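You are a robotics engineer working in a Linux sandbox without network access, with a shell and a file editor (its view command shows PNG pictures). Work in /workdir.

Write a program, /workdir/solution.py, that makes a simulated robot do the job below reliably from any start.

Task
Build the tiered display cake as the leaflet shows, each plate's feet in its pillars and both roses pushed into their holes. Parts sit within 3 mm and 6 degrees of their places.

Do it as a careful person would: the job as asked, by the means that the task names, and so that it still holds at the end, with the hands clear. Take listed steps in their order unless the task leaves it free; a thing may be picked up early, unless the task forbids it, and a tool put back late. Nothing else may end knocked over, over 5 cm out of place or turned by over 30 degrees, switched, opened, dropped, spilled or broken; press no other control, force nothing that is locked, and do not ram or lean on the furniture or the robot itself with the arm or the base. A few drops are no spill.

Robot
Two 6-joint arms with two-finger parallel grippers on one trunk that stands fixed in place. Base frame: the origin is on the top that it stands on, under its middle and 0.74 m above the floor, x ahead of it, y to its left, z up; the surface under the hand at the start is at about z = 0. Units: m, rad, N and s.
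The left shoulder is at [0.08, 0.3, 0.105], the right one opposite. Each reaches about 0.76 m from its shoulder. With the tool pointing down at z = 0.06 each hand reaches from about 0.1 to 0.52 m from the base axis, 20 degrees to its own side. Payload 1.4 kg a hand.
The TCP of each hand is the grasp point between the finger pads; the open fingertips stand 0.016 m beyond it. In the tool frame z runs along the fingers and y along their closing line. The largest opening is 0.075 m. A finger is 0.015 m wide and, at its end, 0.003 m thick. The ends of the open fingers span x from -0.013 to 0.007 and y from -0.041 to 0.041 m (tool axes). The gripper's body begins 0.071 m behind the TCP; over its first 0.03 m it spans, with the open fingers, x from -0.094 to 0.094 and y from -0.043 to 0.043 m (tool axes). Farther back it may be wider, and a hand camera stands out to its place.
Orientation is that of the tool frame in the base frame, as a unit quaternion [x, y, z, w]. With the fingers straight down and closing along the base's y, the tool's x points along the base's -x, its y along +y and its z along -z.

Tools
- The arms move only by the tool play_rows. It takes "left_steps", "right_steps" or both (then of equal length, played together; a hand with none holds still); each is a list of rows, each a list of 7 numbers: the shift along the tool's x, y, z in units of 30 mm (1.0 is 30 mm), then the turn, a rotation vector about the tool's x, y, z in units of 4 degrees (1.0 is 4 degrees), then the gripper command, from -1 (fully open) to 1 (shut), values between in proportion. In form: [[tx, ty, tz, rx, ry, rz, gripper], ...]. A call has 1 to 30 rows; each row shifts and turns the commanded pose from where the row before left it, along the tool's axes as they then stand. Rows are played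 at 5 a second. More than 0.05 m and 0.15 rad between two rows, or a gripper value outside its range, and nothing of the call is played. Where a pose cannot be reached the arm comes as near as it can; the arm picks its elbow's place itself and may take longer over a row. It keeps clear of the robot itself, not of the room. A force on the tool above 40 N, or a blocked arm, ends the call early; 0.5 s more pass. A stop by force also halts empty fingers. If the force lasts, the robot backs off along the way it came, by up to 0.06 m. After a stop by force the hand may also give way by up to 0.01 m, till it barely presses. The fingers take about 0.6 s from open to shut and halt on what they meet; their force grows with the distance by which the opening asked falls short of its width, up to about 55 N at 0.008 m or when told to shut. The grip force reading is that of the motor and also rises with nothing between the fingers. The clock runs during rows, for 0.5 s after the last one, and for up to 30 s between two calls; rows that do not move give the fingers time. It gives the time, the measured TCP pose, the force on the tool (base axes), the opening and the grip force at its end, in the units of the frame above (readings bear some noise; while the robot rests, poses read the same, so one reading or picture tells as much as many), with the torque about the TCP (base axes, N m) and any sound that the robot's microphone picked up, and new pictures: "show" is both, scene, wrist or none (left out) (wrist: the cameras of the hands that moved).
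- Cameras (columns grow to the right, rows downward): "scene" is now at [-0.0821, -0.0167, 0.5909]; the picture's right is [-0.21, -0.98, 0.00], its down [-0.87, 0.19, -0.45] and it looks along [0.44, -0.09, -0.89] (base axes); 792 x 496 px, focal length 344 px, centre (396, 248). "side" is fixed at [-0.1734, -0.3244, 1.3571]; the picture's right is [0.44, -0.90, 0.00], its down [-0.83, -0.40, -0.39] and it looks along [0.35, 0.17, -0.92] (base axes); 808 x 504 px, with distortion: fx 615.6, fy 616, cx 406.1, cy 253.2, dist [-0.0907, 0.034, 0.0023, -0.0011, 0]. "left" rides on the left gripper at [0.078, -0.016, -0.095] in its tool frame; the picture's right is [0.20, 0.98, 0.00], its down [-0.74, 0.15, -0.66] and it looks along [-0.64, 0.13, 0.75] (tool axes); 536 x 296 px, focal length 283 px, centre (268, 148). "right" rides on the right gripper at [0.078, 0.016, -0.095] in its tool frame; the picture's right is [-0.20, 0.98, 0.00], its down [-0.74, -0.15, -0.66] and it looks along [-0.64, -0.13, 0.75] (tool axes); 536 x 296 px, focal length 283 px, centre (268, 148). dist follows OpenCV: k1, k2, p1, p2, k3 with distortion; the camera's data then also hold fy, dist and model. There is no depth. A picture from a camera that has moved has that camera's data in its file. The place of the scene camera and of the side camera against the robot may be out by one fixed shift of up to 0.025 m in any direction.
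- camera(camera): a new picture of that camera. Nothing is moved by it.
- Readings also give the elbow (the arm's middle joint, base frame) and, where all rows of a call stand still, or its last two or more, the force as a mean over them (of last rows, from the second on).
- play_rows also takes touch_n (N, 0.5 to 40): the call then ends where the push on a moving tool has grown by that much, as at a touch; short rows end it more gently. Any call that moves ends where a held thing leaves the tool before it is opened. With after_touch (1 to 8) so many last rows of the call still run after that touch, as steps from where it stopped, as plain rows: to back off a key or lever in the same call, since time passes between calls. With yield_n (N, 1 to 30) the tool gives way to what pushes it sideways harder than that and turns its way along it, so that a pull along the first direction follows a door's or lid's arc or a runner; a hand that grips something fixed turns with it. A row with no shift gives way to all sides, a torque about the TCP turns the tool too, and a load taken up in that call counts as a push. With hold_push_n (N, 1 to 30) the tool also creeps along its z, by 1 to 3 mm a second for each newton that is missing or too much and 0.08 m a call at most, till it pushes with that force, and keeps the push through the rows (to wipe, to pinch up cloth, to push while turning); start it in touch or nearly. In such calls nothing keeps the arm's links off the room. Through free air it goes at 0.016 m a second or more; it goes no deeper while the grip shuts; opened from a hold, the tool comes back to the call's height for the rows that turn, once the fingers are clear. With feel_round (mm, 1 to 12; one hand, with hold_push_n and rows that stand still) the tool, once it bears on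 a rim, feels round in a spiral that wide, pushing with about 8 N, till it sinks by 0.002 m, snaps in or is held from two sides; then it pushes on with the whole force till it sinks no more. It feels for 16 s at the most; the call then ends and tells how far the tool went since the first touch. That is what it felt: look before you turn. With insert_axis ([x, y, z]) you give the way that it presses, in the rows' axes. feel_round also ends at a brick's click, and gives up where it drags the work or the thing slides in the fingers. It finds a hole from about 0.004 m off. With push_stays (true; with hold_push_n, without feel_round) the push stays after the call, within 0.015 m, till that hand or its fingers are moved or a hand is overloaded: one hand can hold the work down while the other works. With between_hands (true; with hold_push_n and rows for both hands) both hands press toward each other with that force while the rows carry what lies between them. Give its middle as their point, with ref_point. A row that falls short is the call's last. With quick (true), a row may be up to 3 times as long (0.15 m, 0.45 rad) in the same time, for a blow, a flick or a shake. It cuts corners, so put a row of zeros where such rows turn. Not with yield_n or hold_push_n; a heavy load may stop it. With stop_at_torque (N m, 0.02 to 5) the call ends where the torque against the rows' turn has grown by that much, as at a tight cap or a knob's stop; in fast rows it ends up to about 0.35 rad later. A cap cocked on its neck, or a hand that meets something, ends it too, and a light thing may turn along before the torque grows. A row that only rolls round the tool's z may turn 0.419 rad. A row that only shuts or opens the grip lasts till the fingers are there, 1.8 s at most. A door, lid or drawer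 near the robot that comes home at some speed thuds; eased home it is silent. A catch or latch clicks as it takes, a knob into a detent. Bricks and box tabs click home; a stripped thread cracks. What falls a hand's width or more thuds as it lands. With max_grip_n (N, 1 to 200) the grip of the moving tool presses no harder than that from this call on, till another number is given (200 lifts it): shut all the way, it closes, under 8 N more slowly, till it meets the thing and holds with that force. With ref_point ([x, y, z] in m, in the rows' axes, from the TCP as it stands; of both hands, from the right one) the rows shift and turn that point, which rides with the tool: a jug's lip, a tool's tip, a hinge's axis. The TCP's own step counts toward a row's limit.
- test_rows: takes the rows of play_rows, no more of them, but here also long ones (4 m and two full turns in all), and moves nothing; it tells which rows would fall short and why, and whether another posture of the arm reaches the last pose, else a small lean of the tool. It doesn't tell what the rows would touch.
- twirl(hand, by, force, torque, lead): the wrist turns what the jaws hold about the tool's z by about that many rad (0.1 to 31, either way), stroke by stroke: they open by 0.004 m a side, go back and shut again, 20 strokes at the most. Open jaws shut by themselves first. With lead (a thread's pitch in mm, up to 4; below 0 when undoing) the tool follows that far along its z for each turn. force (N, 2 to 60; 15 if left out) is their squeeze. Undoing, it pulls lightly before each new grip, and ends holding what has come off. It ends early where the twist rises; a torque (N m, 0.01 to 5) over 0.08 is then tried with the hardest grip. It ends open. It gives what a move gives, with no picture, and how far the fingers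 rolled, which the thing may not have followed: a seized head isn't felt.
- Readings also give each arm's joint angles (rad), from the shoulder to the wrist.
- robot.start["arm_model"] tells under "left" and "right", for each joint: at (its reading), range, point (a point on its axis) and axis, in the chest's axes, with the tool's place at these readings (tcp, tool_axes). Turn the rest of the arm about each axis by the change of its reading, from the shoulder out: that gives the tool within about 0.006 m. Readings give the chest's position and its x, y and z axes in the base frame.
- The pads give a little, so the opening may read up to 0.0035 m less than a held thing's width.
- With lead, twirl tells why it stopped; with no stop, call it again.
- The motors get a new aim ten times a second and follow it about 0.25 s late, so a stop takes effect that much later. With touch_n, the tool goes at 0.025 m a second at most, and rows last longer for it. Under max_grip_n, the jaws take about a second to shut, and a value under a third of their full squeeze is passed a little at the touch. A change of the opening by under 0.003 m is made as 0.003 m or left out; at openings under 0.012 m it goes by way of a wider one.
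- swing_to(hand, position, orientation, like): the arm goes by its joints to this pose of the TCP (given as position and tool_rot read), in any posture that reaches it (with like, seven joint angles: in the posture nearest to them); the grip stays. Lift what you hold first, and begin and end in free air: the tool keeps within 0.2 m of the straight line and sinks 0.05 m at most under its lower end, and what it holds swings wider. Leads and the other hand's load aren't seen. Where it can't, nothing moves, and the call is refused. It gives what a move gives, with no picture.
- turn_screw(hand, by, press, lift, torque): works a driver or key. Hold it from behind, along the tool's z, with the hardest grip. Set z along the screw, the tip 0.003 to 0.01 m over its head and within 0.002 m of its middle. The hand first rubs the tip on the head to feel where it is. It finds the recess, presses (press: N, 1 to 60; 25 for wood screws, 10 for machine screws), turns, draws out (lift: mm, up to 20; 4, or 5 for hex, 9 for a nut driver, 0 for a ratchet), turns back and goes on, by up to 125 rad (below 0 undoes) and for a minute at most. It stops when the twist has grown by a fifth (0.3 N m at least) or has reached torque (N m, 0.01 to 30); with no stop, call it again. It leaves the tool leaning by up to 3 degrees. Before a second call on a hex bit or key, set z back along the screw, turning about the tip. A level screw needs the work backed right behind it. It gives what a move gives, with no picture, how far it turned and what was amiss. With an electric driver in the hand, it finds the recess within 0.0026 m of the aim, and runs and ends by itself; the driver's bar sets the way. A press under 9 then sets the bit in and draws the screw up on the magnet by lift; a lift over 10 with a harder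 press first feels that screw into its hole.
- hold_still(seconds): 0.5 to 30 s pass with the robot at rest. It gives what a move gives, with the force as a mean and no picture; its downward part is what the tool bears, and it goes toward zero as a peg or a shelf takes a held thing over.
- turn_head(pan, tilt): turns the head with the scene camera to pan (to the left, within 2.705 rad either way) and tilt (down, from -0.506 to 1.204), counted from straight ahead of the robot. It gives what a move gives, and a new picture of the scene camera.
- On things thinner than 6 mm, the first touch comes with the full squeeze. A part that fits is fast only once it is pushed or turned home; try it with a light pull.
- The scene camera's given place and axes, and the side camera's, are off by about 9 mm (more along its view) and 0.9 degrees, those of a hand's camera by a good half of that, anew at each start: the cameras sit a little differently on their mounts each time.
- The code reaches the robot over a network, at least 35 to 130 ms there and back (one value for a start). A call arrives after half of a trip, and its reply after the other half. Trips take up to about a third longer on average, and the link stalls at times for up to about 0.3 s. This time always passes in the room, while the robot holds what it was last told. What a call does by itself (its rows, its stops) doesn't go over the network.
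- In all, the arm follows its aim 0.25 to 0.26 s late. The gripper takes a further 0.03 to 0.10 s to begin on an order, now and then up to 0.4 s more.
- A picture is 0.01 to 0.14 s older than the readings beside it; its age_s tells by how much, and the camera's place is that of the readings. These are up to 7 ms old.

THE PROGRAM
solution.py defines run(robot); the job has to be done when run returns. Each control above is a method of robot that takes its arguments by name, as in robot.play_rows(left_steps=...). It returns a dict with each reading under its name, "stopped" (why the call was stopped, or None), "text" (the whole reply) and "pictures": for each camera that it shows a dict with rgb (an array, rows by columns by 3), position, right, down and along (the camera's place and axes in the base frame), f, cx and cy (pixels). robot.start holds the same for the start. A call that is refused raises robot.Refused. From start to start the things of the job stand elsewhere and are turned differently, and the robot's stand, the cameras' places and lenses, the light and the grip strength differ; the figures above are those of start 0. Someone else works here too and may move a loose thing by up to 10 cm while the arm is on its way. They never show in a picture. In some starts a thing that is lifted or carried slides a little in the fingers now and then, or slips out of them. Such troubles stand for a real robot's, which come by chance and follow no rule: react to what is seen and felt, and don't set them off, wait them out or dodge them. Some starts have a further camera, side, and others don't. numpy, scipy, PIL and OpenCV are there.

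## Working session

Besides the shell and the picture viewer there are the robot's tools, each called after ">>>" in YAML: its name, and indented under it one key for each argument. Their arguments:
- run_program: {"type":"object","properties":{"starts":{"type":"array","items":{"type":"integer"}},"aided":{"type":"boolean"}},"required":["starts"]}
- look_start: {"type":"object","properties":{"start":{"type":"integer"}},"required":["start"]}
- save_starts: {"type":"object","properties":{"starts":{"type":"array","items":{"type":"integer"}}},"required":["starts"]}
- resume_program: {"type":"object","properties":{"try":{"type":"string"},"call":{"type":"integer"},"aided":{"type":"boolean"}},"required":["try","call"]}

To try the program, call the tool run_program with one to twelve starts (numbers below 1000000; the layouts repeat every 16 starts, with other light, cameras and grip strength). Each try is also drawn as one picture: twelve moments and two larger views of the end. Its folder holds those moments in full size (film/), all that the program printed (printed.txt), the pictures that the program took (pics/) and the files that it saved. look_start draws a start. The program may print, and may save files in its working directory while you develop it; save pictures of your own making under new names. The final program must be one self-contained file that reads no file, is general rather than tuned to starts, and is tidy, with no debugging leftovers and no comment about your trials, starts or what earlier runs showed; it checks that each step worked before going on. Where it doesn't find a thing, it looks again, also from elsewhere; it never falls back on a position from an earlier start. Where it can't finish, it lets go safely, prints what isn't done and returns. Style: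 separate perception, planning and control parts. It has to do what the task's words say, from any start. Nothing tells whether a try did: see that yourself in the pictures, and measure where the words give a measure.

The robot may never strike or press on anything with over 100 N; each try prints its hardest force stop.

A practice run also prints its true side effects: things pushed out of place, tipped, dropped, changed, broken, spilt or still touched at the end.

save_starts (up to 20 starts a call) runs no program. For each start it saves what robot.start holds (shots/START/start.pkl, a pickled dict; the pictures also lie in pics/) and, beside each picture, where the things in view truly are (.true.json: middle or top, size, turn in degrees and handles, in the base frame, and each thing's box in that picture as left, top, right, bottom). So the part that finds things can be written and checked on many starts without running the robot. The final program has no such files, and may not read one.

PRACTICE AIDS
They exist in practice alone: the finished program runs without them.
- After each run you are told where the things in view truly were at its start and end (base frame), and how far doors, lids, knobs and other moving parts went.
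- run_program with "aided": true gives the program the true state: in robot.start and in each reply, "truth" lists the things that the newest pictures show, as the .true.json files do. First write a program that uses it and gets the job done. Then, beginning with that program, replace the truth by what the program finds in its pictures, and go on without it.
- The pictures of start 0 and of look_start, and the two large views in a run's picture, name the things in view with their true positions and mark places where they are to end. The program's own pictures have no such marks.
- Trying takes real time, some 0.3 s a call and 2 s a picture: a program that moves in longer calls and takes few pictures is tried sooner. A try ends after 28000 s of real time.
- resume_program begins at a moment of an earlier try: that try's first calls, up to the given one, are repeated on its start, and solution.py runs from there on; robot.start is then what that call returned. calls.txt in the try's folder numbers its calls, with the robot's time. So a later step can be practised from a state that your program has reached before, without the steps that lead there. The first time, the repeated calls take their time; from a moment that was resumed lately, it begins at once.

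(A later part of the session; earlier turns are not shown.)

```bash
cd /workdir && cat src/f_space.py src/g_plan.py; cat dev/build.py dev/dbg.py dev/l.sh dev/ed.py dev/show.py
```

```text
# ======================================================================================
# Planning
# ======================================================================================

WIDEST = 0.075
POLE = [Thing(drum(50, 0, 75), shift([0.0, 0.0, 0.0])), Thing(drum(30, 0, 600), shift([-0.02, 0.0, 0.0])),
        Thing(drum(70, 0, 600), shift([-0.085, 0.0, 0.0])), Thing(drum(110, 500, 700), shift([-0.06, 0.0, 0.0]))]
ARM_FEET = [Thing(Board((100, 220, 80), VAGUE), shift([0.05, y, 0.0])) for y in (0.3, -0.3)]


class Space:
    """All that one arm, with a given opening and load, has to keep clear of."""

    # The gap wanted at close work by the base, upper arm, forearm, wrist, hand, fingers and load.
    WANTED = MM * np.array([1, 22, 22, 20, 12, 5, 5])
    FARTHEST = 0.68

    def __init__(self, model, things, other_arm, width=WIDEST, load=None, floor=0.0):
        self.model, self.things, self.other_arm = model, list(things) + POLE + ARM_FEET, other_arm
        self.width, self.load, self.floor = width, load, floor
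        self.radii, self.group = model.radii, model.group
        if load:
            self.radii = np.r_[self.radii, load.shape.spheres[1]]
            self.group = np.r_[self.group, np.full(len(load.shape.spheres[1]), 6)]

    def spheres(self, q):
        centres = self.model.spheres(q, self.width)
        if not self.load:
            return centres
        return np.concatenate([centres, apply(self.model.tool(q), self.load.at(self.load.shape.spheres[0]))], -2)

    def gaps(self, q):
        """For each posture, the gap between each sphere of the arm and what is nearest to it."""
        centres = self.spheres(np.atleast_2d(q))
        gaps = np.minimum(centres[..., 2] + 3.5 * MM * (self.group == 5), self.FARTHEST - centres[..., 0])
        for thing in self.things:
            close = ((centres - thing.centre) ** 2).sum(-1) < (thing.shape.reach + self.radii + 0.03) ** 2
            close &= self.group > (thing in ARM_FEET)
            if close.any():
                gaps[close] = np.minimum(gaps[close], thing.shape.distance(thing.local(centres[close])))
        own = self.group < 2
        for which, others, radii in [(self.group > 2, centres[:, own], self.radii[own]),
                                     *([(self.group > 0, *self.other_arm)] if self.other_arm else [])]:
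            gaps[:, which] = np.minimum(gaps[:, which], (distances(centres[:, which], others) - radii).min(-1))
        return np.where(self.group > 0, gaps - self.radii, 1.0)

    def crowded(self, q):
        """Whether the other arm would be in the way of work in this posture."""
        return (distances(self.spheres(q), self.other_arm[0]) - self.other_arm[1] - self.radii[:, None]).min() < 0.06

    def room(self, q, wanted=None):
        """For each posture, the tightest gap as a share of the gap wanted; below 0 if out of reach."""
        q = np.atleast_2d(q)
        wanted = self.WANTED[self.group] if wanted is None else wanted
        room = np.full(len(q), -9.0)
        usable = np.flatnonzero(self.model.slack(q) > 0.03)
        for first in range(0, len(usable), 200):
            some = usable[first:first + 200]
            room[some] = (self.gaps(q[some]) / wanted).min(1)
        return room

    def route(self, start, goal, margin=0.022):
        """Corners of a way through joint space that stays clear and above the floor, or None (RRT-connect).

        Near its ends the way may be as tight as they are.
        """
        ends = np.array([start, goal])
        end_gaps, end_centres, least_slack = self.gaps(ends), self.spheres(ends), min(self.model.slack(ends).min() - 0.02, 0.02)

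        def free(a, b):
            q = np.linspace(a, b, 2 + int(np.abs(b - a).max() / 0.035))
            centres = self.spheres(q)
            gone = norm(centres - end_centres[:, None])
            lowest = np.minimum((end_centres[:, None, :, 2] - 3 * MM + 0.15 * gone).min(0), self.floor + self.radii)
            return ((centres[..., 2] >= lowest)[:, self.group > 2].all() and self.model.slack(q).min() > least_slack
                    and (self.gaps(q) >= np.minimum((end_gaps[:, None] - 2 * MM + 0.1 * gone).min(0), margin)).all())

        if free(start, goal):
            return [goal]
        random, trees = np.random.default_rng(len(self.model.shunned)), [[[start]], [[goal]]]
        for attempt in range(1500):
            grown, other = trees[attempt % 2], trees[1 - attempt % 2]
            target = np.clip(start + random.random() * (goal - start) + random.normal(0, 0.3 + attempt / 500, 6),
                             self.model.LOW + [0.1, 0.1, 0.6, 0.1, 0.1, 0.1], self.model.HIGH - 0.1)
            branch = min(grown, key=lambda way: norm(way[-1] - target))
            corner = branch[-1] + (target - branch[-1]) * min(1.0, random.uniform(0.1, 0.7) / norm(target - branch[-1]))
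            if not free(branch[-1], corner):
                continue
            grown.append(branch + [corner])
            rest = min(other, key=lambda way: norm(way[-1] - corner))
            if free(corner, rest[-1]):
                way = (grown[-1] + rest[::-1])[::1 if attempt % 2 == 0 else -1]
                corners, at = [], 0
                while at < len(way) - 1:
                    at = next(n for n in range(len(way) - 1, at, -1) if n == at + 1 or free(way[at], way[n]))
                    corners.append(way[at])
                return corners
        return None


def distances(a, b):
    """Distances between all points of a and all points of b."""
    squares = (a ** 2).sum(-1)[..., None] + (b ** 2).sum(-1)[..., None, :] - 2 * a @ np.swapaxes(b, -1, -2)
    return np.sqrt(np.maximum(squares, 0))


def effort(q, start):
    return norm((q - start) * [1, 1, 1, 0.6, 0.6, 0.4])


def viewpoints(space, target, ranges, elevations, margin=0.025):
    """Postures in which the hand's camera has the target ahead of the fingers, and its poses there."""
    azimuth, elevation, distance, roll = grid(np.arange(0, 360, 20) * DEG, np.array(elevations) * DEG, ranges,
                                              np.arange(0, 360, 30) * DEG)
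    outward = ring(np.cos(elevation), np.sin(elevation), azimuth)
    cameras = axis_frame(-outward, target + distance[:, None] * outward) @ pose(turn(2, roll) @ turn(0, -9 * DEG))
    q = space.model.solve(cameras @ inverse(space.model.mount))
    good = (space.room(q, margin) > 1) & (space.model.slack(q) > 0.08)
    good[good] = (space.spheres(q[good])[..., 2] - space.radii)[:, space.group > 2].min(1) > space.floor
    return q[good], cameras[good]


def varied(postures, count, start):
    """Some postures that differ as much as they can, in an order that keeps the ways short."""
    chosen = list(postures[np.argsort(effort(postures, start))[:1]])
    while len(chosen) < min(count, len(postures)):
        chosen.append(postures[np.argmax(effort(postures[:, None], np.array(chosen)).min(1))])
    while chosen:
        start = chosen.pop(int(np.argmin(effort(np.array(chosen), start))))
        yield start


@dataclass(frozen=True, eq=False)
class Hold:
    """A way to hold a part, at any azimuth round its axis."""
    tool: np.ndarray    # the tool's pose in the part's frame
    back: np.ndarray    # the way by which the open hand leaves, in tool axes
    dislike: float = 0.0
    can_seat: bool = True


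def grip_width(shape):
    return 4 * MM if shape in STANDS else 2 * shape.radius


def axis_holds(height, pad, leans, dislike=0.0, can_seat=True):
    """Holds across a small part's axis. At lean 0 the fingers point down along it."""
    return [Hold(pose(turn(1, np.pi - lean * DEG), UP * height) @ shift(-MM * np.array(pad)), -0.035 * UP, dislike, can_seat)
            for lean in leans]


def rim_holds(shape):
    """Holds on a plate's rim, with the fingers as far in as the cake allows."""
    holds = []
    for bearing, flip, pitch in zip(*grid(DEG * np.array([-60, -45, -30, 0, 30, 60, 75, 90]), [1, -1], [0, 3 * DEG])):
        inward = np.array([np.sin(bearing), 0, np.cos(bearing)])
        centres = np.arange(0.03, 0.1, 0.2 * MM)[:, None] * inward
        clear = (distances(centres[:, ::2], ArmModel.FINGER[:, :2]) - ArmModel.FINGER[:, 2]).min(1) > shape.profile[3, 0] + 2 * MM
        plate = pose(turn(0, -flip * pitch)) @ pose(turn(0, -flip * np.pi / 2), centres[clear][0]) @ shift(-2 * MM * UP)
        holds.append(Hold(inverse(plate), -0.028 * inward, 20 * pitch + 1.5 * (-0.6 < bearing < 1.1)))
    return holds


def holds_for(shape):
    if shape in STANDS:
        return rim_holds(shape)
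    leans = np.arange(-170, 181, 10)
    if shape is ROSE:
        return axis_holds(12 * MM, (-1, 0, 4), leans) + axis_holds(12 * MM, (0, 0, 9), leans, 0.7)
    depth, across = 17.5 - shape.radius / MM, leans[np.abs(np.sin(leans * DEG)) > 0.7]
    return (axis_holds(shape.top - 5 * MM, (0, 0, max(7, depth)), leans)
            + axis_holds((shape.top - 4 * MM) / 2, (-2, 0, depth), across, 0.5)
            + axis_holds(2 * MM, (-1, 0, depth), across, 1.5, can_seat=False))


@dataclass
class Move:
    """A planned pose of a hand, reached along a straight line from a posture a little way off."""
    cost: float
    hand: str
    tool: np.ndarray
    away: np.ndarray
    opening: float = WIDEST
    offer: np.ndarray = None    # in a handover, the pose of the hand that gives

    def before(self, share=1.0):
        return shift(share * self.away) @ self.tool


def cheapest(moves):
    return min((move for move in moves if move and move.cost < 1e3), key=lambda move: move.cost, default=None)


def cramp(room):
    """A cost for having only this share of the gap that is wanted."""
    return np.where(room > -0.2, 4 * (1 - np.minimum(room, 1)) ** 2 + 10 * ramp(room, 0.3, -0.2), np.inf)


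def stretch(model, q):
    slack = model.slack(q)
    return np.where(slack > 0.04, 2 * ramp(slack, 0.2, 0.04) + 4 * ramp(slack, 0.08, 0.04), np.inf)


def strain(space, tools, away, shares=(0.0, 0.35, 1.0)):
    """A cost for working at each tool pose and on the line away from it: 0 if roomy, infinite if impossible."""
    q = np.array([space.model.solve(shift(share * away) @ tools) for share in shares])
    cost = stretch(space.model, q).max(0)
    room = np.ones(cost.shape)
    for postures in q:
        hopeful = np.isfinite(cost + cramp(room))
        room[hopeful] = np.minimum(room[hopeful], space.room(postures[hopeful]))
    return cost + cramp(room)


STIFFNESS = np.array([80.0, 80.0, 80.0, 10.0, 10.0, 10.0])


def yielding(model, q, point, force):
    """How far the soft joints give way when the tool exerts a force at a point."""
    return model.torques(q, point, force) / STIFFNESS


def other_hand(hand):
    return HANDS[1 - HANDS.index(hand)]


class Delivery:
    """Works out how a part gets to its seat: which hand takes it how, and whether it changes hands."""

    HANDOVER = 4.0

    def __init__(self, shape, seat, space_for):
        """space_for(hand, width, load, ignored) gives what a hand has to keep clear of."""
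        self.shape, self.seat, self.space_for = shape, seat, space_for
        self.is_tier, self.width, self.holds = shape in STANDS, grip_width(shape), holds_for(shape)
        self.symmetries = pose(turn(2, np.arange(0, 360, 90 if self.is_tier else 10) * DEG))
        azimuths = pose(turn(2, np.arange(0, 360, 2 if self.is_tier else 10) * DEG))
        self.grasps = np.array([azimuths @ hold.tool for hold in self.holds])
        self.backs = np.array([[hold.back] * len(azimuths) for hold in self.holds])
        self.dislikes = np.array([[hold.dislike] for hold in self.holds])
        self.direct = {}
        for hand in HANDS:
            cost = self.seating_costs(hand, seat @ self.grasps)
            cost[[not hold.can_seat for hold in self.holds]] = np.inf
            self.direct[hand] = np.tile(cost.reshape(len(cost), len(self.symmetries), -1).min(1), len(self.symmetries))

    def seating_costs(self, hand, tools):
        space = self.space_for(hand, self.width + 8 * MM)
        cost = strain(space, tools, 0.035 * UP)
        if self.shape is ROSE:
            q = np.nan_to_num(space.model.solve(tools))
            pushing = yielding(space.model, q, self.seat[:3, 3], -20 * UP)
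            cost += 10 * norm(pushing) + 3 * ramp(space.model.slack(q + pushing), 0.05, -0.05)
        return cost

    def prospects(self, hand, surcharge=0.0):
        """For each grasp by a hand, what the rest of the way to the seat would cost."""
        passed_on = min(self.direct[other_hand(hand)].min(), self.HANDOVER + self.direct[hand].min())
        return self.dislikes + np.minimum(self.direct[hand], passed_on + self.HANDOVER + surcharge)

    def seating(self, hand, load):
        """The best way round to bring the part, held as it is, down into its seat."""
        tools = self.seat @ self.symmetries @ inverse(load.frame)
        cost = self.seating_costs(hand, tools)
        return cheapest([Move(cost.min(), hand, tools[cost.argmin()], 0.035 * UP, self.width + 8 * MM)])

    def onward(self, hand, load):
        """The next move for a part in a hand: into the seat, or over to the other hand."""
        direct = self.seating(hand, load)
        if direct and direct.cost < self.HANDOVER + 2 + self.direct[other_hand(hand)].min():
            return direct
        return cheapest([direct, self.handover(hand, load)])

    def picking(self, part):
        """The best grasp on the part where it lies, with the rest of its way in mind."""
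        frame = part.frame if self.is_tier else axis_frame(part.axis, part.frame[:3, 3])
        tools, options = frame @ self.grasps, []
        if self.is_tier:
            away, slant = (tools[..., :3, :3] @ self.backs[..., None])[..., 0], np.zeros(tools.shape[:2])
        else:
            away, down, askew = 0.04 * unit(UP - tools[..., :3, 2]), -tools[..., 2, 2], np.abs(tools[..., 2, 1])
            slant = np.where((down > 0.2) & (askew < 0.36), 5 * askew + 1 - down, np.inf)
        for hand in HANDS:
            for spare, penalty in ((16 * MM, 0.0), (7 * MM, 1.5)):
                cost, sound = slant + penalty, np.isfinite(slant)
                cost[sound] += strain(self.space_for(hand, self.width + spare, ignored=[part]), tools[sound], away[sound])
                total = cost + self.prospects(hand)
                options += [(total[h, a], cost[h, a], hand, h, a, spare) for h, a in enumerate(total.argmin(1))]
        chosen = None
        for hoped, cost, hand, h, a, spare in sorted(options)[:12]:
            if hoped > (chosen.cost - 1 if chosen else 1e3):
                break
            onward = self.onward(hand, Thing(self.shape, inverse(self.grasps[h, a])))
            if onward:
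                cost += onward.cost + self.holds[h].dislike
                chosen = cheapest([chosen, Move(cost, hand, tools[h, a], away[h, a], self.width + spare)])
        return chosen

    def second_grasps(self, giver, taker, load, opening, count=40):
        """The grasps that best leave room for the hand that already holds the part, and their costs."""
        hand_parts = giver.group > 3
        radii, wanted = giver.radii[hand_parts], np.where(giver.group[hand_parts] == 5, 2.5 * MM, 10 * MM)

        def spheres(model, width):
            return np.concatenate([model.links[-1][:, :3], model.finger_centres(width)])

        tools = (load.frame @ self.grasps).reshape(-1, 4, 4)
        cost = self.prospects(HANDS[taker.side < 0], 3.0).ravel() + 3 * ramp(tools[:, 2, 2], -0.3, 0.5)
        hopeful = np.argsort(cost + np.random.default_rng(0).random(len(cost)))[:2500]
        tools, backs, room = tools[hopeful], self.backs.reshape(-1, 3)[hopeful], np.ones(len(hopeful))
        for given, taken, share in ((self.width, opening, 0), (opening, self.width, 0), (self.width, opening, 0.4)):
            apart = distances(apply(tools @ shift(share * backs), spheres(taker, taken)), spheres(giver, given))
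            room = np.minimum(room, ((apart - radii - radii[:, None]) / (wanted + wanted[:, None])).min((1, 2)))
        cost = self.HANDOVER + cost[hopeful] + cramp(2 * room - 1)
        best_ones = np.argsort(cost + np.random.default_rng(1).random(len(cost)))[:count]
        return tools[best_ones], backs[best_ones], cost[best_ones]

    def handover(self, hand, load):
        """Where a hand best offers the part, and how the other hand takes it there."""
        opening = self.width + 14 * MM
        giving, taking = self.space_for(hand, self.width, load), self.space_for(other_hand(hand), opening)
        grasps, backs, grasp_costs = self.second_grasps(giving.model, taking.model, load, opening)
        random, count = np.random.default_rng(0), 12000
        places = random.uniform([0.17, -0.3, 0.1], [0.45, 0.2, 0.33], (count, 3))
        turns = turn(2, random.uniform(-np.pi, np.pi, count)) if self.is_tier else Rotation.random(count, random).as_matrix()
        offers = pose(turns, places) @ inverse(load.frame)
        over_cake = ramp(norm((places - self.seat[:3, 3])[:, :2]), 0.17 + self.shape.radius, 0.1)
        cost = stretch(giving.model, giving.model.solve(offers)) + 5 * (places[:, 2] - 0.1) + 1.5 * over_cake
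        offers, cost = offers[np.isfinite(cost)], cost[np.isfinite(cost)]
        cost = cost[:, None] + grasp_costs + stretch(taking.model, taking.model.solve(offers[:, None] @ grasps))
        o, g = np.unravel_index(np.argsort(cost, axis=None)[:min(600, np.isfinite(cost).sum())], cost.shape)
        offers, tools, cost = offers[o], offers[o] @ grasps[g], cost[o, g]
        away = (tools[:, :3, :3] @ backs[g, :, None])[..., 0]
        cost += strain(taking, tools, away, (0, 1.3)) + strain(giving, offers, offers[:, :3, :3] @ leaving(load), (0, 1.3))
        moves = []
        for n in np.argsort(cost)[:min(30, np.isfinite(cost).sum())]:
            a, b = (space.model.spheres(space.model.solve(tool[n]), opening) for space, tool in ((giving, offers), (taking, tools)))
            radii, arm_parts = giving.model.radii, giving.model.group < 4
            apart = (distances(a, b) - radii - radii[:, None])[arm_parts | arm_parts[:, None]].min()
            moves.append(Move(cost[n] + cramp(apart / 0.02 - 0.7), other_hand(hand), tools[n], away[n], opening, offers[n]))
        return cheapest(moves)


def seated_pose(part, seat):
    """The pose in the seat that takes the least turning of the part."""
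    if part.shape in STANDS:
        return min(seat @ pose(turn(2, np.arange(4) * np.pi / 2)), key=lambda frame: norm(gap(part.frame, frame)[3:]))
    tilt = np.arccos(np.clip(part.axis @ seat[:3, 2], -1, 1))
    return pose(rot(tilt * unit(np.cross(part.axis, seat[:3, 2]))) @ part.frame[:3, :3], seat[:3, 3])


def leaving(load):
    """The way, in tool axes, by which an opened hand gets clear of what it held."""
    return -0.028 * unit(load.frame[:3, 3] * [1, 0, 1]) if load.shape in STANDS else -0.035 * UP
import glob,sys,re
src=''.join(open(f).read() for f in sorted(glob.glob('/workdir/src/*.py')))
if sys.argv[1:]==['final']:
    src=''.join(l for l in src.splitlines(True) if not l.rstrip().endswith('#D'))
else:
    src+=open('/workdir/dev/dbg.py').read()+''.join(open(f).read() if f.endswith('.py') else '\nSTATE=%r\n'%__import__('base64').b64encode(open(f,'rb').read()) for f in sys.argv[1:])+'''
_run=run
def run(robot):
    t=time.process_time()
    try: _run(Counted(robot))
    except Exception: note(traceback.format_exc()); print(traceback.format_exc()[-600:])
    note('cpu',time.process_time()-t)
'''
compile(src,'solution.py','exec'); open('/workdir/solution.py','w').write(src); print(len(src.splitlines()),'lines')

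import pickle, time, traceback, os, re
np.set_printoptions(precision=4, suppress=True, linewidth=220)
_N = [0]; RIG = []; TRUTH = []
def _fmt(a):
    if isinstance(a, (float, np.floating)): return '%.3g' % a
    if isinstance(a, Thing): return '<%s %s tilt %.1f az %.0f s %.2f>' % (a.name, a.centre, np.degrees(np.arccos(np.clip(a.axis[2], -1, 1))), np.degrees(np.arctan2(a.axis[1], a.axis[0])), a.score)
    if isinstance(a, list): return '[' + ' '.join(map(_fmt, a)) + ']'
    return str(a)
SHAPES = lambda: {k: v for k, v in globals().items() if isinstance(v, Shape)} | {'S0': STANDS[MIDDLE], 'S1': STANDS[TOP]}
def _pack(t): return (next((k for k, v in SHAPES().items() if v is t.shape), None), t.frame, t.name, t.score)
def note(*a, view=None, things=(), others=()):
    tag = ''
    for v in ([] if view is None else view if isinstance(view, list) else [view]):
        _N[0] += 1; tag += ' #%d' % _N[0]
        with open('views.pkl', 'ab') as f:
            pickle.dump(dict(n=_N[0], png=cv2.imencode('.png', v.rgb)[1], q=v.q, widths=v.widths, tag=str(a[0]), call=v.call, cam=v.cam, frame=v.frame, f=v.focal, middle=v.middle, balance=v.balance, bulk=v.bulk.__dict__, truth=v.truth, things=[_pack(t) for t in things if t], others=[_pack(t) for t in others]), f)
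    with open('log.txt', 'a') as f: print('c%d' % RIG[0].calls, *map(_fmt, a), tag, file=f)
class Counted:
    def __init__(s, robot): s.r = robot; s.calls = 0; s.start = robot.start; s.Refused = robot.Refused; s.truth = robot.start.get('truth'); RIG[:] = [s]
    def __getattr__(s, n):
        def call(**k):
            s.calls += 1; o = getattr(s.r, n)(**k); s.last = o
            if n == 'camera': s.truth = o.get('truth')
            extra = [l for l in o['text'].split('\n') if re.search(r'sound|click|thud|short|keeps clear|crack', l) and 'pillar' not in l]
            if o.get('stopped') or extra: note('!!', n, o.get('stopped'), extra)
            return o
        return call
_look = Rig.look
def look(self, arm=None):
    v = _look(self, arm); v.call = RIG[0].calls; v.cam = arm.hand if arm else 'scene'; v.truth = RIG[0].truth; v.q = [a.q for a in self.arms]; v.widths = [a.width for a in self.arms]; return v
Rig.look = look
def true_near(p):
    T = RIG[0].truth or []
    t = min(T, key=lambda t: norm(p - np.array(t['centre'])), default=None)
    return t and 'TRUE %s %s tilt %s yaw %s' % (t['name'], t['centre'], t['tilt'], t['yaw'])
_play = Arm.play
def play(self, corners, *a, **k):
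    try: _play(self, corners, *a, **k)
    finally:
        with open('trace.txt', 'a') as f: print('c%d' % RIG[0].calls, self.hand, traceback.extract_stack(limit=2)[0].name, (self.tool[:3, 3] * 1e3).round(1), 'lead', (gap(self.tool, self.model.tool(self.aim)) * ([1e3] * 3 + [57.3] * 3)).round(1), 'q', np.degrees(self.q).round(0), np.degrees(self.aim - self.q).round(1), 'F', self.read('wrist_force'), 'w', self.width, file=f)
Arm.play = play
class _P(pickle.Pickler):
    def persistent_id(s, o):
        if isinstance(o, Shape): return next((k for k, v in SHAPES().items() if v is o), None)
        if isinstance(o, np.ndarray) and o.shape == (296, 536, 3): return '*pic'
        if isinstance(o, Counted): return '*robot'
        if isinstance(o, View): return '*none' if not any(o is t[0] for t in s.tips.values()) else None
        if isinstance(o, type) and globals().get(o.__name__) is o: return o.__name__
class _U(pickle.Unpickler):
    def persistent_load(s, k): return RIG[0] if k == '*robot' else np.zeros((296, 536, 3), 'uint8') if k == '*pic' else None if k == '*none' else SHAPES().get(k) or globals()[k]
def checkpoint(bench, *more):
    for v, _, _ in bench.calibration.tips.values():
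        for k in ('colour', 'hue', 'contrast', 'likeness', 'rgb', 'truth'): v.__dict__.pop(k, None)
    with open('state_%04d.pkl' % RIG[0].calls, 'wb') as f: p = _P(f); p.tips = bench.calibration.tips; p.dump((RIG[0].calls, bench, *more))
    note('checkpoint', *more)
def restore():
    if 'STATE' not in globals(): return None
    import io, base64
    RIG[0].calls, bench, *more = _U(io.BytesIO(base64.b64decode(STATE))).load(); bench.rig.take(RIG[0].start)
    return bench
#!/bin/bash
# l.sh RUN [from] [to] [file]
d=$(ls -d /workdir/runs/*$1 | tail -1)
awk -v a=${2:-0} -v b=${3:-99999} '{ if (match($1,/^c[0-9]+$/)) n=substr($1,2)+0; if (n>=a && n<=b) print }' $d/${4:-log}.txt | sed -E 's/  +/ /g; s/\[ /[/g; s/ \]/]/g; s/(-?[0-9]+\.[0-9]{3})[0-9]+/\1/g; s/ (cake|sugar)//g; s/([ [-])0\./\1./g' | cut -c1-${W:-230}
def sub(p,*pairs):
    p='/workdir/'+p; s=open(p).read()
    for a,b in pairs:
        assert s.count(a)==1,(p,a,s.count(a)); s=s.replace(a,b)
    open(p,'w').write(s)
def span(p,a,b,new):
    p='/workdir/'+p; s=open(p).read(); i=s.index(a); j=s.index(b,i+1) if b else len(s); open(p,'w').write(s[:i]+new+s[j:])
exec(open('/workdir/dev/lib.py').read())
a=[x for x in sys.argv[2:] if '=' not in x]; o=dict(x.split('=') for x in sys.argv[2:] if '=' in x)
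R=records(sys.argv[1]); ims=[]
for n in a:
    for k in ([int(n)] if n.isdigit() else [k for k in R if R[k]['tag']==n]):
        x=R[k]; im=draw(recview(x),[] if 'raw' in o else unpack(x['things']),int(o.get('s',2)),unpack(x['others']),'mask' in o,int(o.get('crop',0))); cv2.putText(im,f"{k} {x['tag']} {x['cam']}",(3,14),0,.5,(255,255,0)); ims.append(im)
mont(ims,int(o.get('cols',2)),scale=float(o.get('z',1)))
```

```bash
cd /workdir && python3 dev/build.py && tail -3 runs/021_start0/log.txt | cut -c1-200
```

```text
1935 lines
c665 anchor 0.484 [ 0.7814 -0.0116 -0.2739 -0.279  -0.1686 -0.0004] 
c665 check <red rose [ 0.3105 -0.1482  0.251 ] tilt 1.2 az -112 s 0.66> [-0.4752  0.8353  0.5078  1.1566 -0.4641  0.0009] TRUE red sugar rose [0.311, -0.15, 0.25] tilt 2 yaw 7.0  #71 #72
c667 cpu 58.6 
```

>>> run_program:
  starts: [1,3,5,7]
  aided: true

```text
start 1: the program ran to its end; ended at 366 s after 172 calls; force stops 0; side effects: cake tall2 is still touched; picture: runs/022_start1/film.png
truly, at the start (base frame, m): middle cake tier middle [0.29, -0.4, 0.063], turned -90.0 degrees; top cake tier middle [0.455, -0.405, 0.06], turned -90.0 degrees; tall pillar middle [0.156, -0.013, 0.032], turned -5.0 degrees; short pillar middle [0.309, 0.344, 0.009], turned 115.0 degrees; tall pillar middle [0.095, 0.071, 0.032], turned -99.0 degrees; short pillar middle [0.424, 0.037, 0.009], turned -128.0 degrees; tall pillar middle [0.198, 0.373, 0.032], turned -22.0 degrees; short pillar middle [0.489, -0.197, 0.009], turned -112.0 degrees; tall pillar middle [0.311, -0.006, 0.032], turned -81.0 degrees; short pillar middle [0.426, 0.209, 0.009], turned -115.0 degrees; pink sugar rose middle [0.175, 0.071, 0.019], turned -126.0 degrees; red sugar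 rose middle [0.427, 0.104, 0.019], turned -140.0 degrees; bottom cake tier middle [0.31, -0.15, 0.032], turned -90.0 degrees; leaflet middle [0.607, 0.116, 0.133], turned -89.0 degrees
truly, at the end (base frame, m): middle cake tier middle [0.29, -0.4, 0.063], turned -90.0 degrees; top cake tier middle [0.455, -0.405, 0.06], turned -90.0 degrees; tall pillar middle [0.156, -0.013, 0.032], turned -5.0 degrees; short pillar middle [0.309, 0.344, 0.009], turned 115.0 degrees; tall pillar middle [0.095, 0.071, 0.032], turned -99.0 degrees; short pillar middle [0.424, 0.037, 0.009], turned -128.0 degrees; tall pillar middle [0.349, -0.188, 0.117], turned -151.0 degrees; short pillar middle [0.489, -0.197, 0.009], turned -112.0 degrees; tall pillar middle [0.311, -0.006, 0.032], turned -81.0 degrees; short pillar middle [0.426, 0.209, 0.009], turned -115.0 degrees; pink sugar rose middle [0.311, -0.151, 0.071], turned 94.0 degrees; red sugar rose middle [0.427, 0.104, 0.019], turned -140.0 degrees; bottom cake tier middle [0.31, -0.15, 0.032], turned -90.0 degrees; leaflet middle [0.607, 0.116, 0.133], turned -89.0 degrees
pink rose: it does not go into its seat
tall pillar: no camera can get a sight of the place
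tall pillar: no camera can get a sight of the place
tall pillar: no camera can get a sight of the place
tall pillar: no camera can get a sight of the place
Traceback (most recent call last):
  File "solution.py", line 1933, in run
    try: _run(Counted(robot))
         ~~~~^^^^^^^^^^^^^^^^
  File "solution.py", line 1864, in run
    Fitting(bench, step).carry_out()
    ~~~~~~~~~~~~~~~~~~~~~~~~~~~~~~^^
  File "solution.py", line 1684, in carry_out
    raise Setback(f"the {self.name} could not be put in place")
<run_path>.Setback: the tall pillar could not be put in place

start 3: the program ran to its end; ended at 820 s after 386 calls; force stops 0; side effects: cake middle is still touched; picture: runs/022_start3/film.png
truly, at the start (base frame, m): middle cake tier middle [0.29, -0.45, 0.063], turned -90.0 degrees; top cake tier middle [0.455, -0.455, 0.06], turned -90.0 degrees; tall pillar middle [0.125, -0.009, 0.032], turned -15.0 degrees; short pillar middle [0.358, 0.223, 0.009], turned -100.0 degrees; tall pillar middle [0.15, 0.091, 0.032], turned -163.0 degrees; short pillar middle [0.431, 0.229, 0.009], turned 91.0 degrees; tall pillar middle [0.237, 0.028, 0.032], turned 28.0 degrees; short pillar middle [0.395, 0.09, 0.009], turned 31.0 degrees; tall pillar middle [0.423, 0.16, 0.032], turned -102.0 degrees; short pillar middle [0.499, -0.285, 0.009], turned 81.0 degrees; pink sugar rose middle [0.435, 0.098, 0.019], turned -135.0 degrees; red sugar rose middle [0.201, 0.152, 0.019], turned 151.0 degrees; bottom cake tier middle [0.31, -0.2, 0.032], turned -90.0 degrees; leaflet middle [0.592, 0.063, 0.133], turned -86.0 degrees
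truly, at the end (base frame, m): middle cake tier middle [0.312, -0.198, 0.17], turned 0.0 degrees; top cake tier middle [0.455, -0.455, 0.06], turned -90.0 degrees; tall pillar middle [0.347, -0.237, 0.083], turned -146.0 degrees; short pillar middle [0.358, 0.223, 0.009], turned -100.0 degrees; tall pillar middle [0.273, -0.237, 0.083], turned 96.0 degrees; short pillar middle [0.431, 0.229, 0.009], turned 91.0 degrees; tall pillar middle [0.273, -0.163, 0.083], turned 28.0 degrees; short pillar middle [0.395, 0.09, 0.009], turned 31.0 degrees; tall pillar middle [0.347, -0.164, 0.083], turned 158.0 degrees; short pillar middle [0.499, -0.285, 0.009], turned 81.0 degrees; pink sugar rose middle [0.31, -0.2, 0.07], turned 115.0 degrees; red sugar rose middle [0.201, 0.152, 0.019], turned 151.0 degrees; bottom cake tier middle [0.31, -0.2, 0.032], turned -90.0 degrees; leaflet middle [0.592, 0.063, 0.133], turned -86.0 degrees
tall pillar: the left arm's move ended early: out of reach
middle tier: no camera can get a sight of the place
middle tier: no camera can get a sight of the place
middle tier: no camera can get a sight of the place
middle tier: no camera can get a sight of the place
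Traceback (most recent call last):
  File "solution.py", line 1933, in run
    try: _run(Counted(robot))
         ~~~~^^^^^^^^^^^^^^^^
  File "solution.py", line 1864, in run
    Fitting(bench, step).carry_out()
    ~~~~~~~~~~~~~~~~~~~~~~~~~~~~~~^^
  File "solution.py", line 1684, in carry_out
    raise Setback(f"the {self.name} could not be put in place")
<run_path>.Setback: the middle tier could not be put in place

start 5: the program ran to its end; ended at 627 s after 300 calls; force stops 0; side effects: none; picture: runs/022_start5/film.png
truly, at the start (base frame, m): middle cake tier middle [0.29, -0.5, 0.063], turned -90.0 degrees; top cake tier middle [0.455, -0.505, 0.06], turned -90.0 degrees; tall pillar middle [0.197, 0.114, 0.032], turned -85.0 degrees; short pillar middle [0.139, -0.032, 0.009], turned -143.0 degrees; tall pillar middle [0.127, 0.128, 0.032], turned -76.0 degrees; short pillar middle [0.422, -0.072, 0.009], turned 96.0 degrees; tall pillar middle [0.194, -0.085, 0.032], turned 91.0 degrees; short pillar middle [0.413, 0.014, 0.009], turned -5.0 degrees; tall pillar middle [0.451, 0.115, 0.032], turned 84.0 degrees; short pillar middle [0.244, -0.021, 0.009], turned 9.0 degrees; pink sugar rose middle [0.203, 0.239, 0.019], turned -154.0 degrees; red sugar rose middle [0.472, -0.411, 0.019], turned 115.0 degrees; bottom cake tier middle [0.31, -0.25, 0.032], turned -90.0 degrees; leaflet middle [0.589, 0.042, 0.133], turned -92.0 degrees
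truly, at the end (base frame, m): middle cake tier middle [0.29, -0.5, 0.063], turned -90.0 degrees; top cake tier middle [0.455, -0.505, 0.06], turned -90.0 degrees; tall pillar middle [0.347, -0.214, 0.083], turned -87.0 degrees; short pillar middle [0.139, -0.032, 0.009], turned -143.0 degrees; tall pillar middle [0.347, -0.287, 0.083], turned 124.0 degrees; short pillar middle [0.422, -0.072, 0.009], turned 96.0 degrees; tall pillar middle [0.273, -0.287, 0.083], turned 61.0 degrees; short pillar middle [0.413, 0.014, 0.009], turned -5.0 degrees; tall pillar middle [0.451, 0.115, 0.032], turned 84.0 degrees; short pillar middle [0.244, -0.021, 0.009], turned 9.0 degrees; pink sugar rose middle [0.31, -0.249, 0.07], turned 94.0 degrees; red sugar rose middle [0.472, -0.411, 0.019], turned 115.0 degrees; leaflet middle [0.589, 0.042, 0.133], turned -92.0 degrees; bottom cake tier middle [0.31, -0.25, 0.032], turned -90.0 degrees
tall pillar: the tall pillar is not where it was
tall pillar: the tall pillar is not where it was
tall pillar: the tall pillar is not where it was
tall pillar: the tall pillar is not where it was
tall pillar: the tall pillar is not where it was
Traceback (most recent call last):
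  File "solution.py", line 1933, in run
    try: _run(Counted(robot))
         ~~~~^^^^^^^^^^^^^^^^
  File "solution.py", line 1864, in run
    Fitting(bench, step).carry_out()
    ~~~~~~~~~~~~~~~~~~~~~~~~~~~~~~^^
  File "solution.py", line 1684, in carry_out
    raise Setback(f"the {self.name} could not be put in place")
<run_path>.Setback: the tall pillar could not be put in place

start 7: the program ran to its end; ended at 192 s after 70 calls; force stops 0; side effects: none; picture: runs/022_start7/film.png
truly, at the start (base frame, m): middle cake tier middle [0.29, -0.3, 0.063], turned -90.0 degrees; top cake tier middle [0.455, -0.305, 0.06], turned -90.0 degrees; tall pillar middle [0.421, 0.132, 0.032], turned 97.0 degrees; short pillar middle [0.201, 0.188, 0.009], turned 178.0 degrees; tall pillar middle [0.156, 0.184, 0.032], turned -37.0 degrees; short pillar middle [0.148, 0.28, 0.009], turned -130.0 degrees; tall pillar middle [0.421, 0.295, 0.011], turned -104.0 degrees; short pillar middle [0.438, 0.342, 0.009], turned 163.0 degrees; tall pillar middle [0.425, 0.201, 0.032], turned 160.0 degrees; short pillar middle [0.168, 0.109, 0.009], turned -86.0 degrees; pink sugar rose middle [0.249, 0.461, 0.019], turned -154.0 degrees; red sugar rose middle [0.406, 0.269, 0.013], turned -156.0 degrees; leaflet middle [0.59, 0.172, 0.133], turned -84.0 degrees; bottom cake tier middle [0.31, -0.05, 0.032], turned -90.0 degrees
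truly, at the end (base frame, m): middle cake tier middle [0.29, -0.3, 0.063], turned -90.0 degrees; top cake tier middle [0.455, -0.305, 0.06], turned -90.0 degrees; tall pillar middle [0.421, 0.132, 0.032], turned 97.0 degrees; short pillar middle [0.201, 0.188, 0.009], turned 178.0 degrees; tall pillar middle [0.156, 0.184, 0.032], turned -37.0 degrees; short pillar middle [0.148, 0.28, 0.009], turned -130.0 degrees; tall pillar middle [0.421, 0.295, 0.011], turned -104.0 degrees; short pillar middle [0.438, 0.342, 0.009], turned 163.0 degrees; tall pillar middle [0.425, 0.201, 0.032], turned 160.0 degrees; short pillar middle [0.168, 0.109, 0.009], turned -86.0 degrees; pink sugar rose middle [0.249, 0.461, 0.019], turned -154.0 degrees; red sugar rose middle [0.406, 0.269, 0.013], turned -156.0 degrees; bottom cake tier middle [0.31, -0.05, 0.032], turned -90.0 degrees; leaflet middle [0.59, 0.172, 0.133], turned -84.0 degrees
Traceback (most recent call last):
  File "solution.py", line 1933, in run
    try: _run(Counted(robot))
         ~~~~^^^^^^^^^^^^^^^^
  File "solution.py", line 1860, in run
    bench.search([step.name for step in LEAFLET_STEPS if step.shape not in STANDS])
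    ~~~~~~~~~~~~^^^^^^^^^^^^^^^^^^^^^^^^^^^^^^^^^^^^^^^^^^^^^^^^^^^^^^^^^^^^^^^^^^^
  File "solution.py", line 1590, in search
    self.take_stock(self.look_down(np.array([x, y, 0.0]), (0.3, 0.34, 0.4))[1], 0.5)
                    ~~~~~~~~~~~~~~~~~~~~~~~~~~~~~~~~~~~~~~~~~~~~~~~~~~~~~~~^^^
TypeError: 'View' object is not subscriptable
```

```bash
cd /workdir; W=200 dev/l.sh 022_start1 60 175; dev/l.sh 022_start1 85 135 trace | cut -c1-190
```

```text
c60 cal right .821 .774 .661 #26
c62 cal right .815 .769 .737 #27
c64 cal right .725 .701 .738 #28
c64 calibrated [-.144 -.154 .104 -.339 -.557 -.283 -.228 -.375 .490 -.453 .881 -.760 .38 -.337 .201 -.370 .259 -.799 -.244 -.072 -.277 -.721 -.023 .233 .601 -.486 .226
 .171 -.153 -1.073 -1.485 .228 -.598 .381 .435 -.244 .784 -.307 -1.300 .000 .234 -.208 -.241 -.361 .792 .021 .022 .065 .010 .007 -.042] [<bottom tier [.312 -.149 .032] tilt .0 az 0 s .85> <middle tier
c66 overview < [.319 -.139 .048] tilt .5 az -87 s .82> [< [.583 .118 .136] tilt 25.0 az -2 s .56> < [.311 .135 .010] tilt .0 az -42 s .80> < [.293 -.398 .017] tilt .0 az 0 s .00> < [.293 -.398 .003] t
c67 stock [<pink rose [.187 .073 .012] tilt 53.9 az -180 s .94> <red rose [.442 .111 .011] tilt 54.0 az -127 s .92> <tall pillar [.199 .373 .031] tilt .4 az 68 s .68> <tall pillar [.097 .072 .030] til
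c67 checkpoint 0 pink rose 
c69 stock [<pink rose [.177 .070 .025] tilt .2 az 48 s .88> <tall pillar [.315 -.008 .027] tilt 1.4 az -5 s .61>] #30
c72 located <pink rose [.177 .070 .025] tilt .2 az 48 s .88> <pink rose [.178 .069 .022] tilt .9 az 90 s .79> TRUE pink rose [.175, .071, .019] tilt 0 yaw -126.0 #31 #32
c72 pick right 1.64 .049 [.001 .158 -.987] [-.173 -. -.984 .002 . .020] 
c76 hover <pink rose [.179 .069 .023] tilt .5 az -55 s .80> .855 TRUE pink rose [.175, .071, .019] tilt 0 yaw -126.0 #33
c79 closing [-.569 -.366 -.334 -.011 .135 .083] 
c80 gripped .033 
c82 held <pink rose [.179 .067 .060] tilt 6.6 az -102 s .62> [.080 1.748 -.913 6.296 -1.858 -.089] TRUE pink rose [.175, .068, .056] tilt 0 yaw -126.0 #34
c82 onward right 1.07 False [.057 .040 -.997] [.312 -.150 .084] 
c87 anchor .956 [.520 -.415 1.279 -.158 .114 -.060] 
c87 anchor .744 [.309 -.185 .278 -.042 -.033 .098] 
c87 held <pink rose [.311 -.15 .104] tilt 1.2 az 162 s .61> [-1.415 .102 -1.091 -.508 -.986 -.029] TRUE pink rose [.309, -.15, .103] tilt 7 yaw 154.0 #35 #36
c98 anchor .762 [.285 -.129 .282 -.060 -.023 .119] 
c99 anchor .919 [.461 -.345 1.143 -.247 .121 .171] 
c99 held <pink rose [.313 -.149 .086] tilt 1.2 az -174 s .60> [.613 -.373 .096 .154 -1.2 -.038] TRUE pink rose [.311, -.15, .085] tilt 8 yaw 154.0 #37 #38
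c99 aimed [-.898 -.001 -.096 -.124 1.180 .] 
c100 lowered .013 [1.229 .344 -13.930 -.759 .925 -.243] 
c101 pressed 3 .014 [.642 .606 -14.042 -.284 .489 .034] 
c102 pressed 5 .013 [.560 .572 -13.842 -.283 .489 .026] 
c103 pressed 8 .013 [.239 .552 -13.674 -.020 .051 -.006] 
c104 SETBACK it does not go into its seat 
c104 onward right 1.25 False [.050 .007 -.998] [.312 -.151 .085] 
c110 anchor .933 [.438 .218 .967 -.018 .090 .051] 
c110 anchor .782 [-.220 -.191 -.030 -.056 .057 .105] 
c110 held <pink rose [.312 -.149 .104] tilt .8 az -127 s .57> [-.000 -.602 -.193 .631 -.707 -.001] TRUE pink rose [.31, -.15, .103] tilt 9 yaw 94.0 #39 #40
c123 anchor .779 [-.238 -.197 -.019 -.047 .051 .122] 
c124 anchor .893 [.445 .380 1.180 .002 .071 -.023] 
c124 held <pink rose [.313 -.149 .086] tilt 1.9 az -45 s .53> [-.307 .187 -.265 1.249 1.437 .045] TRUE pink rose [.311, -.15, .085] tilt 9 yaw 94.0 #41 #42
c124 aimed [-.091 -.682 .321 -1.347 -1.359 -.] 
c125 lowered .01 [-.309 .898 -10.027 -.628 .765 .018] 
c126 pressed 3 .010 [-.396 .705 -10.054 -.088 .354 .211] 
c127 pressed 5 .009 [-.495 .897 -9.977 -.040 .456 .214] 
c128 pressed 8 .009 [-.159 1.529 -9.019 .166 .358 .168] 
c129 pressed 12 .006 [-.800 2.002 -6.825 .485 .207 -.018] 
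c130 pressed 16 .001 [-.724 2.148 -1.902 .686 -.148 .141] 
c131 pressed 20 .001 [-.878 2.213 -1.2 .831 -.098 .175] 
c132 pressed 24 -.000 [.716 2.579 .385 .987 -.301 .034] 
c136 anchor .746 [-.253 -.200 -.030 -.055 .068 .114] 
c137 anchor .864 [.265 .579 1.189 .116 .211 .114] 
c137 check <pink rose [.313 -.151 .071] tilt 2.0 az -3 s .76> [.778 -1.558 1.039 .110 1.967 .002] TRUE pink rose [.311, -.151, .071] tilt 7 yaw 94.0 #43 #44
c137 checkpoint 1 tall pillar 
c140 stock [<tall pillar [.198 .371 .024] tilt 1.3 az -22 s .56>] #45
c145 located <tall pillar [.198 .371 .024] tilt 1.3 az -22 s .56> <tall pillar [.198 .372 .032] tilt 1.2 az 124 s .59> TRUE tall pillar [.198, .373, .032] tilt 0 yaw -22.0 #46 #47
c145 pick right .553 .038 [.090 .853 -.513] [-.866 -. -.5 .039 . .029] 
c153 hover <tall pillar [.201 .371 .034] tilt 1.4 az 110 s .56> .604 TRUE tall pillar [.198, .373, .032] tilt 0 yaw -22.0 #48
c159 closing [.084 -.553 -.378 .142 -.060 .070] 
c160 gripped .019 
c162 held <tall pillar [.196 .351 .065] tilt 3.0 az -118 s .49> [.115 1.195 .143 4.008 -.963 .040] TRUE tall pillar [.194, .355, .063] tilt 1 yaw -22.0 #49
c162 onward right 0 False [.585 -.588 -.557] [.347 -.185 .112] 
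c165 SETBACK no camera can get a sight of the place 
c165 onward right 0 False [.585 -.588 -.557] [.347 -.185 .112] 
c167 SETBACK no camera can get a sight of the place 
c167 onward right 0 False [.585 -.588 -.557] [.347 -.185 .112] 
c170 SETBACK no camera can get a sight of the place 
c170 onward right 0 False [.585 -.588 -.557] [.347 -.185 .112] 
c172 SETBACK no camera can get a sight of the place 
c172 Traceback (most recent call last):
 File "solution.py", line 1933, in run
 try: _run(Counted(robot))
 ~~~~^^^^^^^^^^^^^^^^
 File "solution.py", line 1864, in run
 Fitting(bench, step).carry_out()
 ~~~~~~~~~~~~~~~~~~~~~~~~~~~~~~^^
 File "solution.py", line 1684, in carry_out
 raise Setback(f"the {self.name} could not be put in place")
<run_path>.Setback: the tall pillar could not be put in place
 
c172 cpu 65.4 
c86 left travel [210.8 -51.4 140.3] lead [1.7 -2.4 4.6 -1. -.3 -.2] q [-65. -11. 125. 15. 4. -30.] [.2 -.1 -.3 -.6 -.4 .2] F [.7 1.5 .1] w .075
c88 right glide [314.3 -151.5 106.9] lead [4.6 1.3 2.5 .8 -.8 -.] q [27. 11. 96. 70. 1. 18.] [-.3 . -.7 -.4 .4 -.3] F [.1 .6 .] w .033
c89 right settle [314.4 -151.3 107.1] lead [3.4 3.1 5.6 1. -1.1 -.] q [27. 11. 96. 69. 1. 18.] [-. -.4 -.9 -.1 .4 .1] F [. -.4 -1.] w .033
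c90 right settle [314.4 -151.2 109.2] lead [2.8 3.1 5.4 .9 -1.1 .1] q [27. 11. 96. 70. 2. 17.] [.1 -.5 -.8 -.1 .4 .] F [-.4 -.9 -.7] w .033
c91 right settle [315.2 -150.4 108.9] lead [2. 1.9 3.6 .7 -1. .2] q [27. 11. 96. 70. 1. 18.] [.1 -.6 -.2 -.4 .1 -.1] F [-.1 -.4 .2] w .033
c92 right settle [314. -150.5 107.8] lead [2. 2.4 4.1 .7 -.9 .3] q [27. 11. 96. 69. 2. 18.] [.1 -.5 -.5 -.2 .3 -.2] F [1.2 -.1 1.4] w .033
c93 right glide [314.2 -150.5 103.7] lead [1.8 1.9 1.4 .3 -.7 .2] q [27. 11. 97. 69. 2. 17.] [.2 -.2 -.1 -.5 -. .] F [.6 -.2 -.2] w .033
c94 right settle [314.2 -150.8 101.4] lead [1.4 1.9 1.8 .5 -.5 .2] q [27. 11. 98. 68. 1. 18.] [.1 -.2 -.2 -.3 .2 -.1] F [.7 -.2 .2] w .033
c95 right settle [312.8 -150.2 101.6] lead [2.2 1.3 3.5 .7 -.6 .2] q [27. 11. 97. 68. 2. 17.] [-.1 -.2 -.6 . .3 -.3] F [.5 .6 .3] w .033
c96 right settle [313.4 -150. 102.1] lead [3.8 .6 4.5 .5 -1.2 -.2] q [27. 11. 97. 68. 2. 18.] [-.2 -.5 -.6 -.2 -.1 -.] F [-1. 1.1 -.6] w .033
c97 right settle [313.8 -150.4 101.8] lead [3.6 .6 3.3 .5 -1. -.1] q [27. 11. 97. 68. 1. 18.] [-.2 -.3 -.5 -.3 -. -.1] F [-4.5 -3.3 -3.5] w .033
c100 right glide [312.4 -150.7 99.6] lead [3. 1.2 -11.9 -.1 .4 -.1] q [27. 11. 98. 68. 2. 17.] [-.1 1.4 1.1 -2.1 .1 .] F [.4 -.5 6.3] w .033
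c101 right press [313. -151. 99.8] lead [4.9 .4 -2.9 -.3 -.2 -.] q [27. 11. 97. 68. 2. 17.] [-.1 1. -.6 -.5 -.4 -.1] F [-1.8 -.5 .4] w .033
c102 right press [313. -150.9 99.6] lead [5.2 -.2 -6. -.7 -. -.] q [27. 11. 98. 68. 2. 17.] [-.1 1.4 -.3 -.8 -.6 -.1] F [-1.2 -.8 5.3] w .033
c103 right press [313.4 -150.9 99.4] lead [5.4 -1.1 -11.1 -.9 -.2 -.] q [27. 12. 97. 69. 2. 17.] [-.1 1.4 .8 -1.9 -.9 -.1] F [-.5 -1.1 7.6] w .033
c104 right glide [316. -149. 122.7] lead [.6 -.6 3.2 .2 -.9 -.1] q [27. 12. 91. 74. 2. 17.] [-.1 -.8 .1 -.2 -.2 -.] F [-.5 -1.3 -.6] w .033
c105 left travel [281.8 390. 268.2] lead [-1.3 .2 6.1 .2 -1. -.1] q [25. -30. 101. 64. -5. 5.] [.6 -.4 -.9 .3 -.7 .3] F [-1.2 -1.4 -4.1] w .075
c106 right travel [312.7 -150. 119.7] lead [2.6 .1 4.3 .4 -1.1 -.5] q [23. 5. 101. 72. -1. 73.] [-.1 -.7 -.3 -.3 -.1 .3] F [1.9 .4 -.2] w .033
c109 left travel [173.8 -137.2 137.3] lead [-1.8 -3.8 5.4 -1.1 -.3 -.] q [-87. 17. 91. 46. 46. -82.] [-.4 -. -.7 -.2 .4 -.3] F [.1 1.1 -.7] w .075
c111 right glide [312.6 -150.6 110.] lead [2.6 1.5 -.1 .1 -.8 .4] q [23. 5. 102. 71. -1. 74.] [.2 -. -. -.8 -.2 -.2] F [.5 -.5 .6] w .033
c112 right settle [312.8 -150.6 106.5] lead [2.5 1.8 1.3 . -.7 .5] q [23. 5. 103. 70. -1. 73.] [.3 .1 -.4 -.3 -.3 -.2] F [1.2 .4 .6] w .033
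c113 right settle [312.3 -149.5 106.6] lead [3.1 1.2 3.9 .3 -.8 .1] q [23. 6. 103. 70. -1. 73.] [-. -.1 -.7 -. -. -.1] F [-1.5 -.6 -1.8] w .033
c114 right settle [313. -148.6 108.1] lead [2.7 .1 5. .6 -1. .1] q [23. 6. 102. 70. -1. 73.] [-.3 -.6 -.5 -.1 .2 -.4] F [-1. .6 -.5] w .033
c115 right settle [313.3 -149.8 107.8] lead [2.7 -.5 4. .4 -1.1 .] q [23. 5. 103. 70. -1. 73.] [-.2 -.6 -.3 -.3 -.1 -.3] F [-.7 .9 -2.2] w .033
c116 right glide [312. -150.5 101.9] lead [3.6 . 3.9 .5 -1.1 .1] q [23. 5. 104. 69. -1. 73.] [-.3 -.4 -.4 -.4 . -.4] F [1.1 .2 .6] w .033
c117 right settle [313.6 -150. 103.5] lead [4.4 .5 3.9 .5 -1.2 .1] q [23. 5. 104. 69. -1. 73.] [-.2 -.3 -.5 -.4 . -.3] F [-1.5 -.7 -.5] w .033
c118 right settle [313.7 -150.7 102.3] lead [2.6 .3 2. .1 -.9 -.1] q [23. 5. 104. 69. -1. 73.] [-. -.3 -.2 -.4 -.3 .1] F [3.3 1.5 1.4] w .033
c119 right settle [312.6 -150.9 102.1] lead [1.6 1.3 2.1 .4 -.6 -.1] q [23. 5. 104. 69. -1. 73.] [. -.2 -.2 -.2 .1 .1] F [1.3 .1 .1] w .033
c120 right settle [313.3 -150.8 101.8] lead [2.9 2.5 3.2 .7 -.9 .] q [23. 5. 104. 69. -1. 73.] [.1 -.2 -.4 -.4 .3 .1] F [-1.6 -1.3 -.5] w .033
c121 right settle [313.3 -150.8 101.8] lead [2.8 2.9 3.2 .8 -.8 .] q [23. 5. 104. 69. -1. 73.] [.1 -.2 -.4 -.4 .4 .1] F [-1.7 -1. -.5] w .033
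c122 right settle [313.5 -150. 101.9] lead [2.3 2.4 3.3 .6 -.8 .1] q [23. 5. 104. 69. -1. 73.] [.1 -.3 -.4 -.3 .2 -.] F [.4 1. .2] w .033
c125 right glide [312.9 -150.7 96.2] lead [1.3 1.4 -6.7 -.5 -.3 .1] q [24. 4. 107. 66. -3. 74.] [.5 .5 .9 -1.5 -.6 .3] F [2.3 -1.4 5.9] w .033
c126 right press [313. -150.6 96.2] lead [.3 .5 -3.2 -.5 .3 .3] q [24. 4. 106. 66. -3. 74.] [.2 .7 -. -.2 -.3 -.1] F [.2 -1.7 3.7] w .033
c127 right press [313.1 -150.7 96.2] lead [-.9 -1.1 -6.7 -1.1 .9 .3] q [24. 4. 106. 66. -3. 74.] [.2 1.1 .2 -.1 -.6 -.1] F [-.8 -1.8 4.6] w .033
c128 right press [312.8 -151.4 95.2] lead [-2.4 -3.2 -11.2 -1.9 1.6 .3] q [24. 4. 106. 66. -3. 74.] [.2 1.7 .7 -.1 -1. -.1] F [-.6 -.9 6.7] w .033
c129 right press [313.4 -151.8 93.] lead [-5.7 -6.4 -16.9 -2.9 2.5 .2] q [24. 5. 106. 66. -3. 74.] [.2 2.1 1.5 -.1 -1.6 .1] F [1.7 .7 10.7] w .033
c130 right press [313.4 -152. 88.1] lead [-8.6 -10.2 -20.9 -4. 3.2 .4] q [24. 5. 107. 66. -3. 74.] [.2 2.4 2.1 . -2.4 -.1] F [.3 -.2 12.4] w .033
c131 right press [313.5 -152.1 87.4] lead [-12.2 -14.2 -31.6 -5.2 4.3 .5] q [24. 5. 107. 65. -4. 74.] [.2 3.3 3.7 -1. -3. -.3] F [2.1 2.1 19.2] w .033
c132 right press [311.9 -152.4 85.8] lead [-13.9 -17.9 -37.1 -6.3 5.1 .4] q [24. 5. 107. 65. -4. 74.] [.1 4.2 4.1 -1. -3.7 -.2] F [.5 .2 22.5] w .033
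c133 right press [312.8 -150.4 87.8] lead [1.6 .5 .2 -.1 -.5 .] q [24. 5. 107. 65. -3. 74.] [.1 . -.1 -.3 -.3 .1] F [-.7 -.1 2.5] w .033
c134 right open [312.7 -150.7 87.5] lead [1.8 .8 .6 -. -.5 .1] q [24. 5. 107. 65. -3. 74.] [.1 -. -.1 -.3 -.2 .] F [.1 -.3 .7] w .040
c135 right glide [312.8 -149.8 120.7] lead [2.1 1.7 5.4 .5 -1. .3] q [24. 5. 100. 73. -3. 74.] [.1 -.4 -.7 .1 . -.1] F [. . -.1] w .040
```

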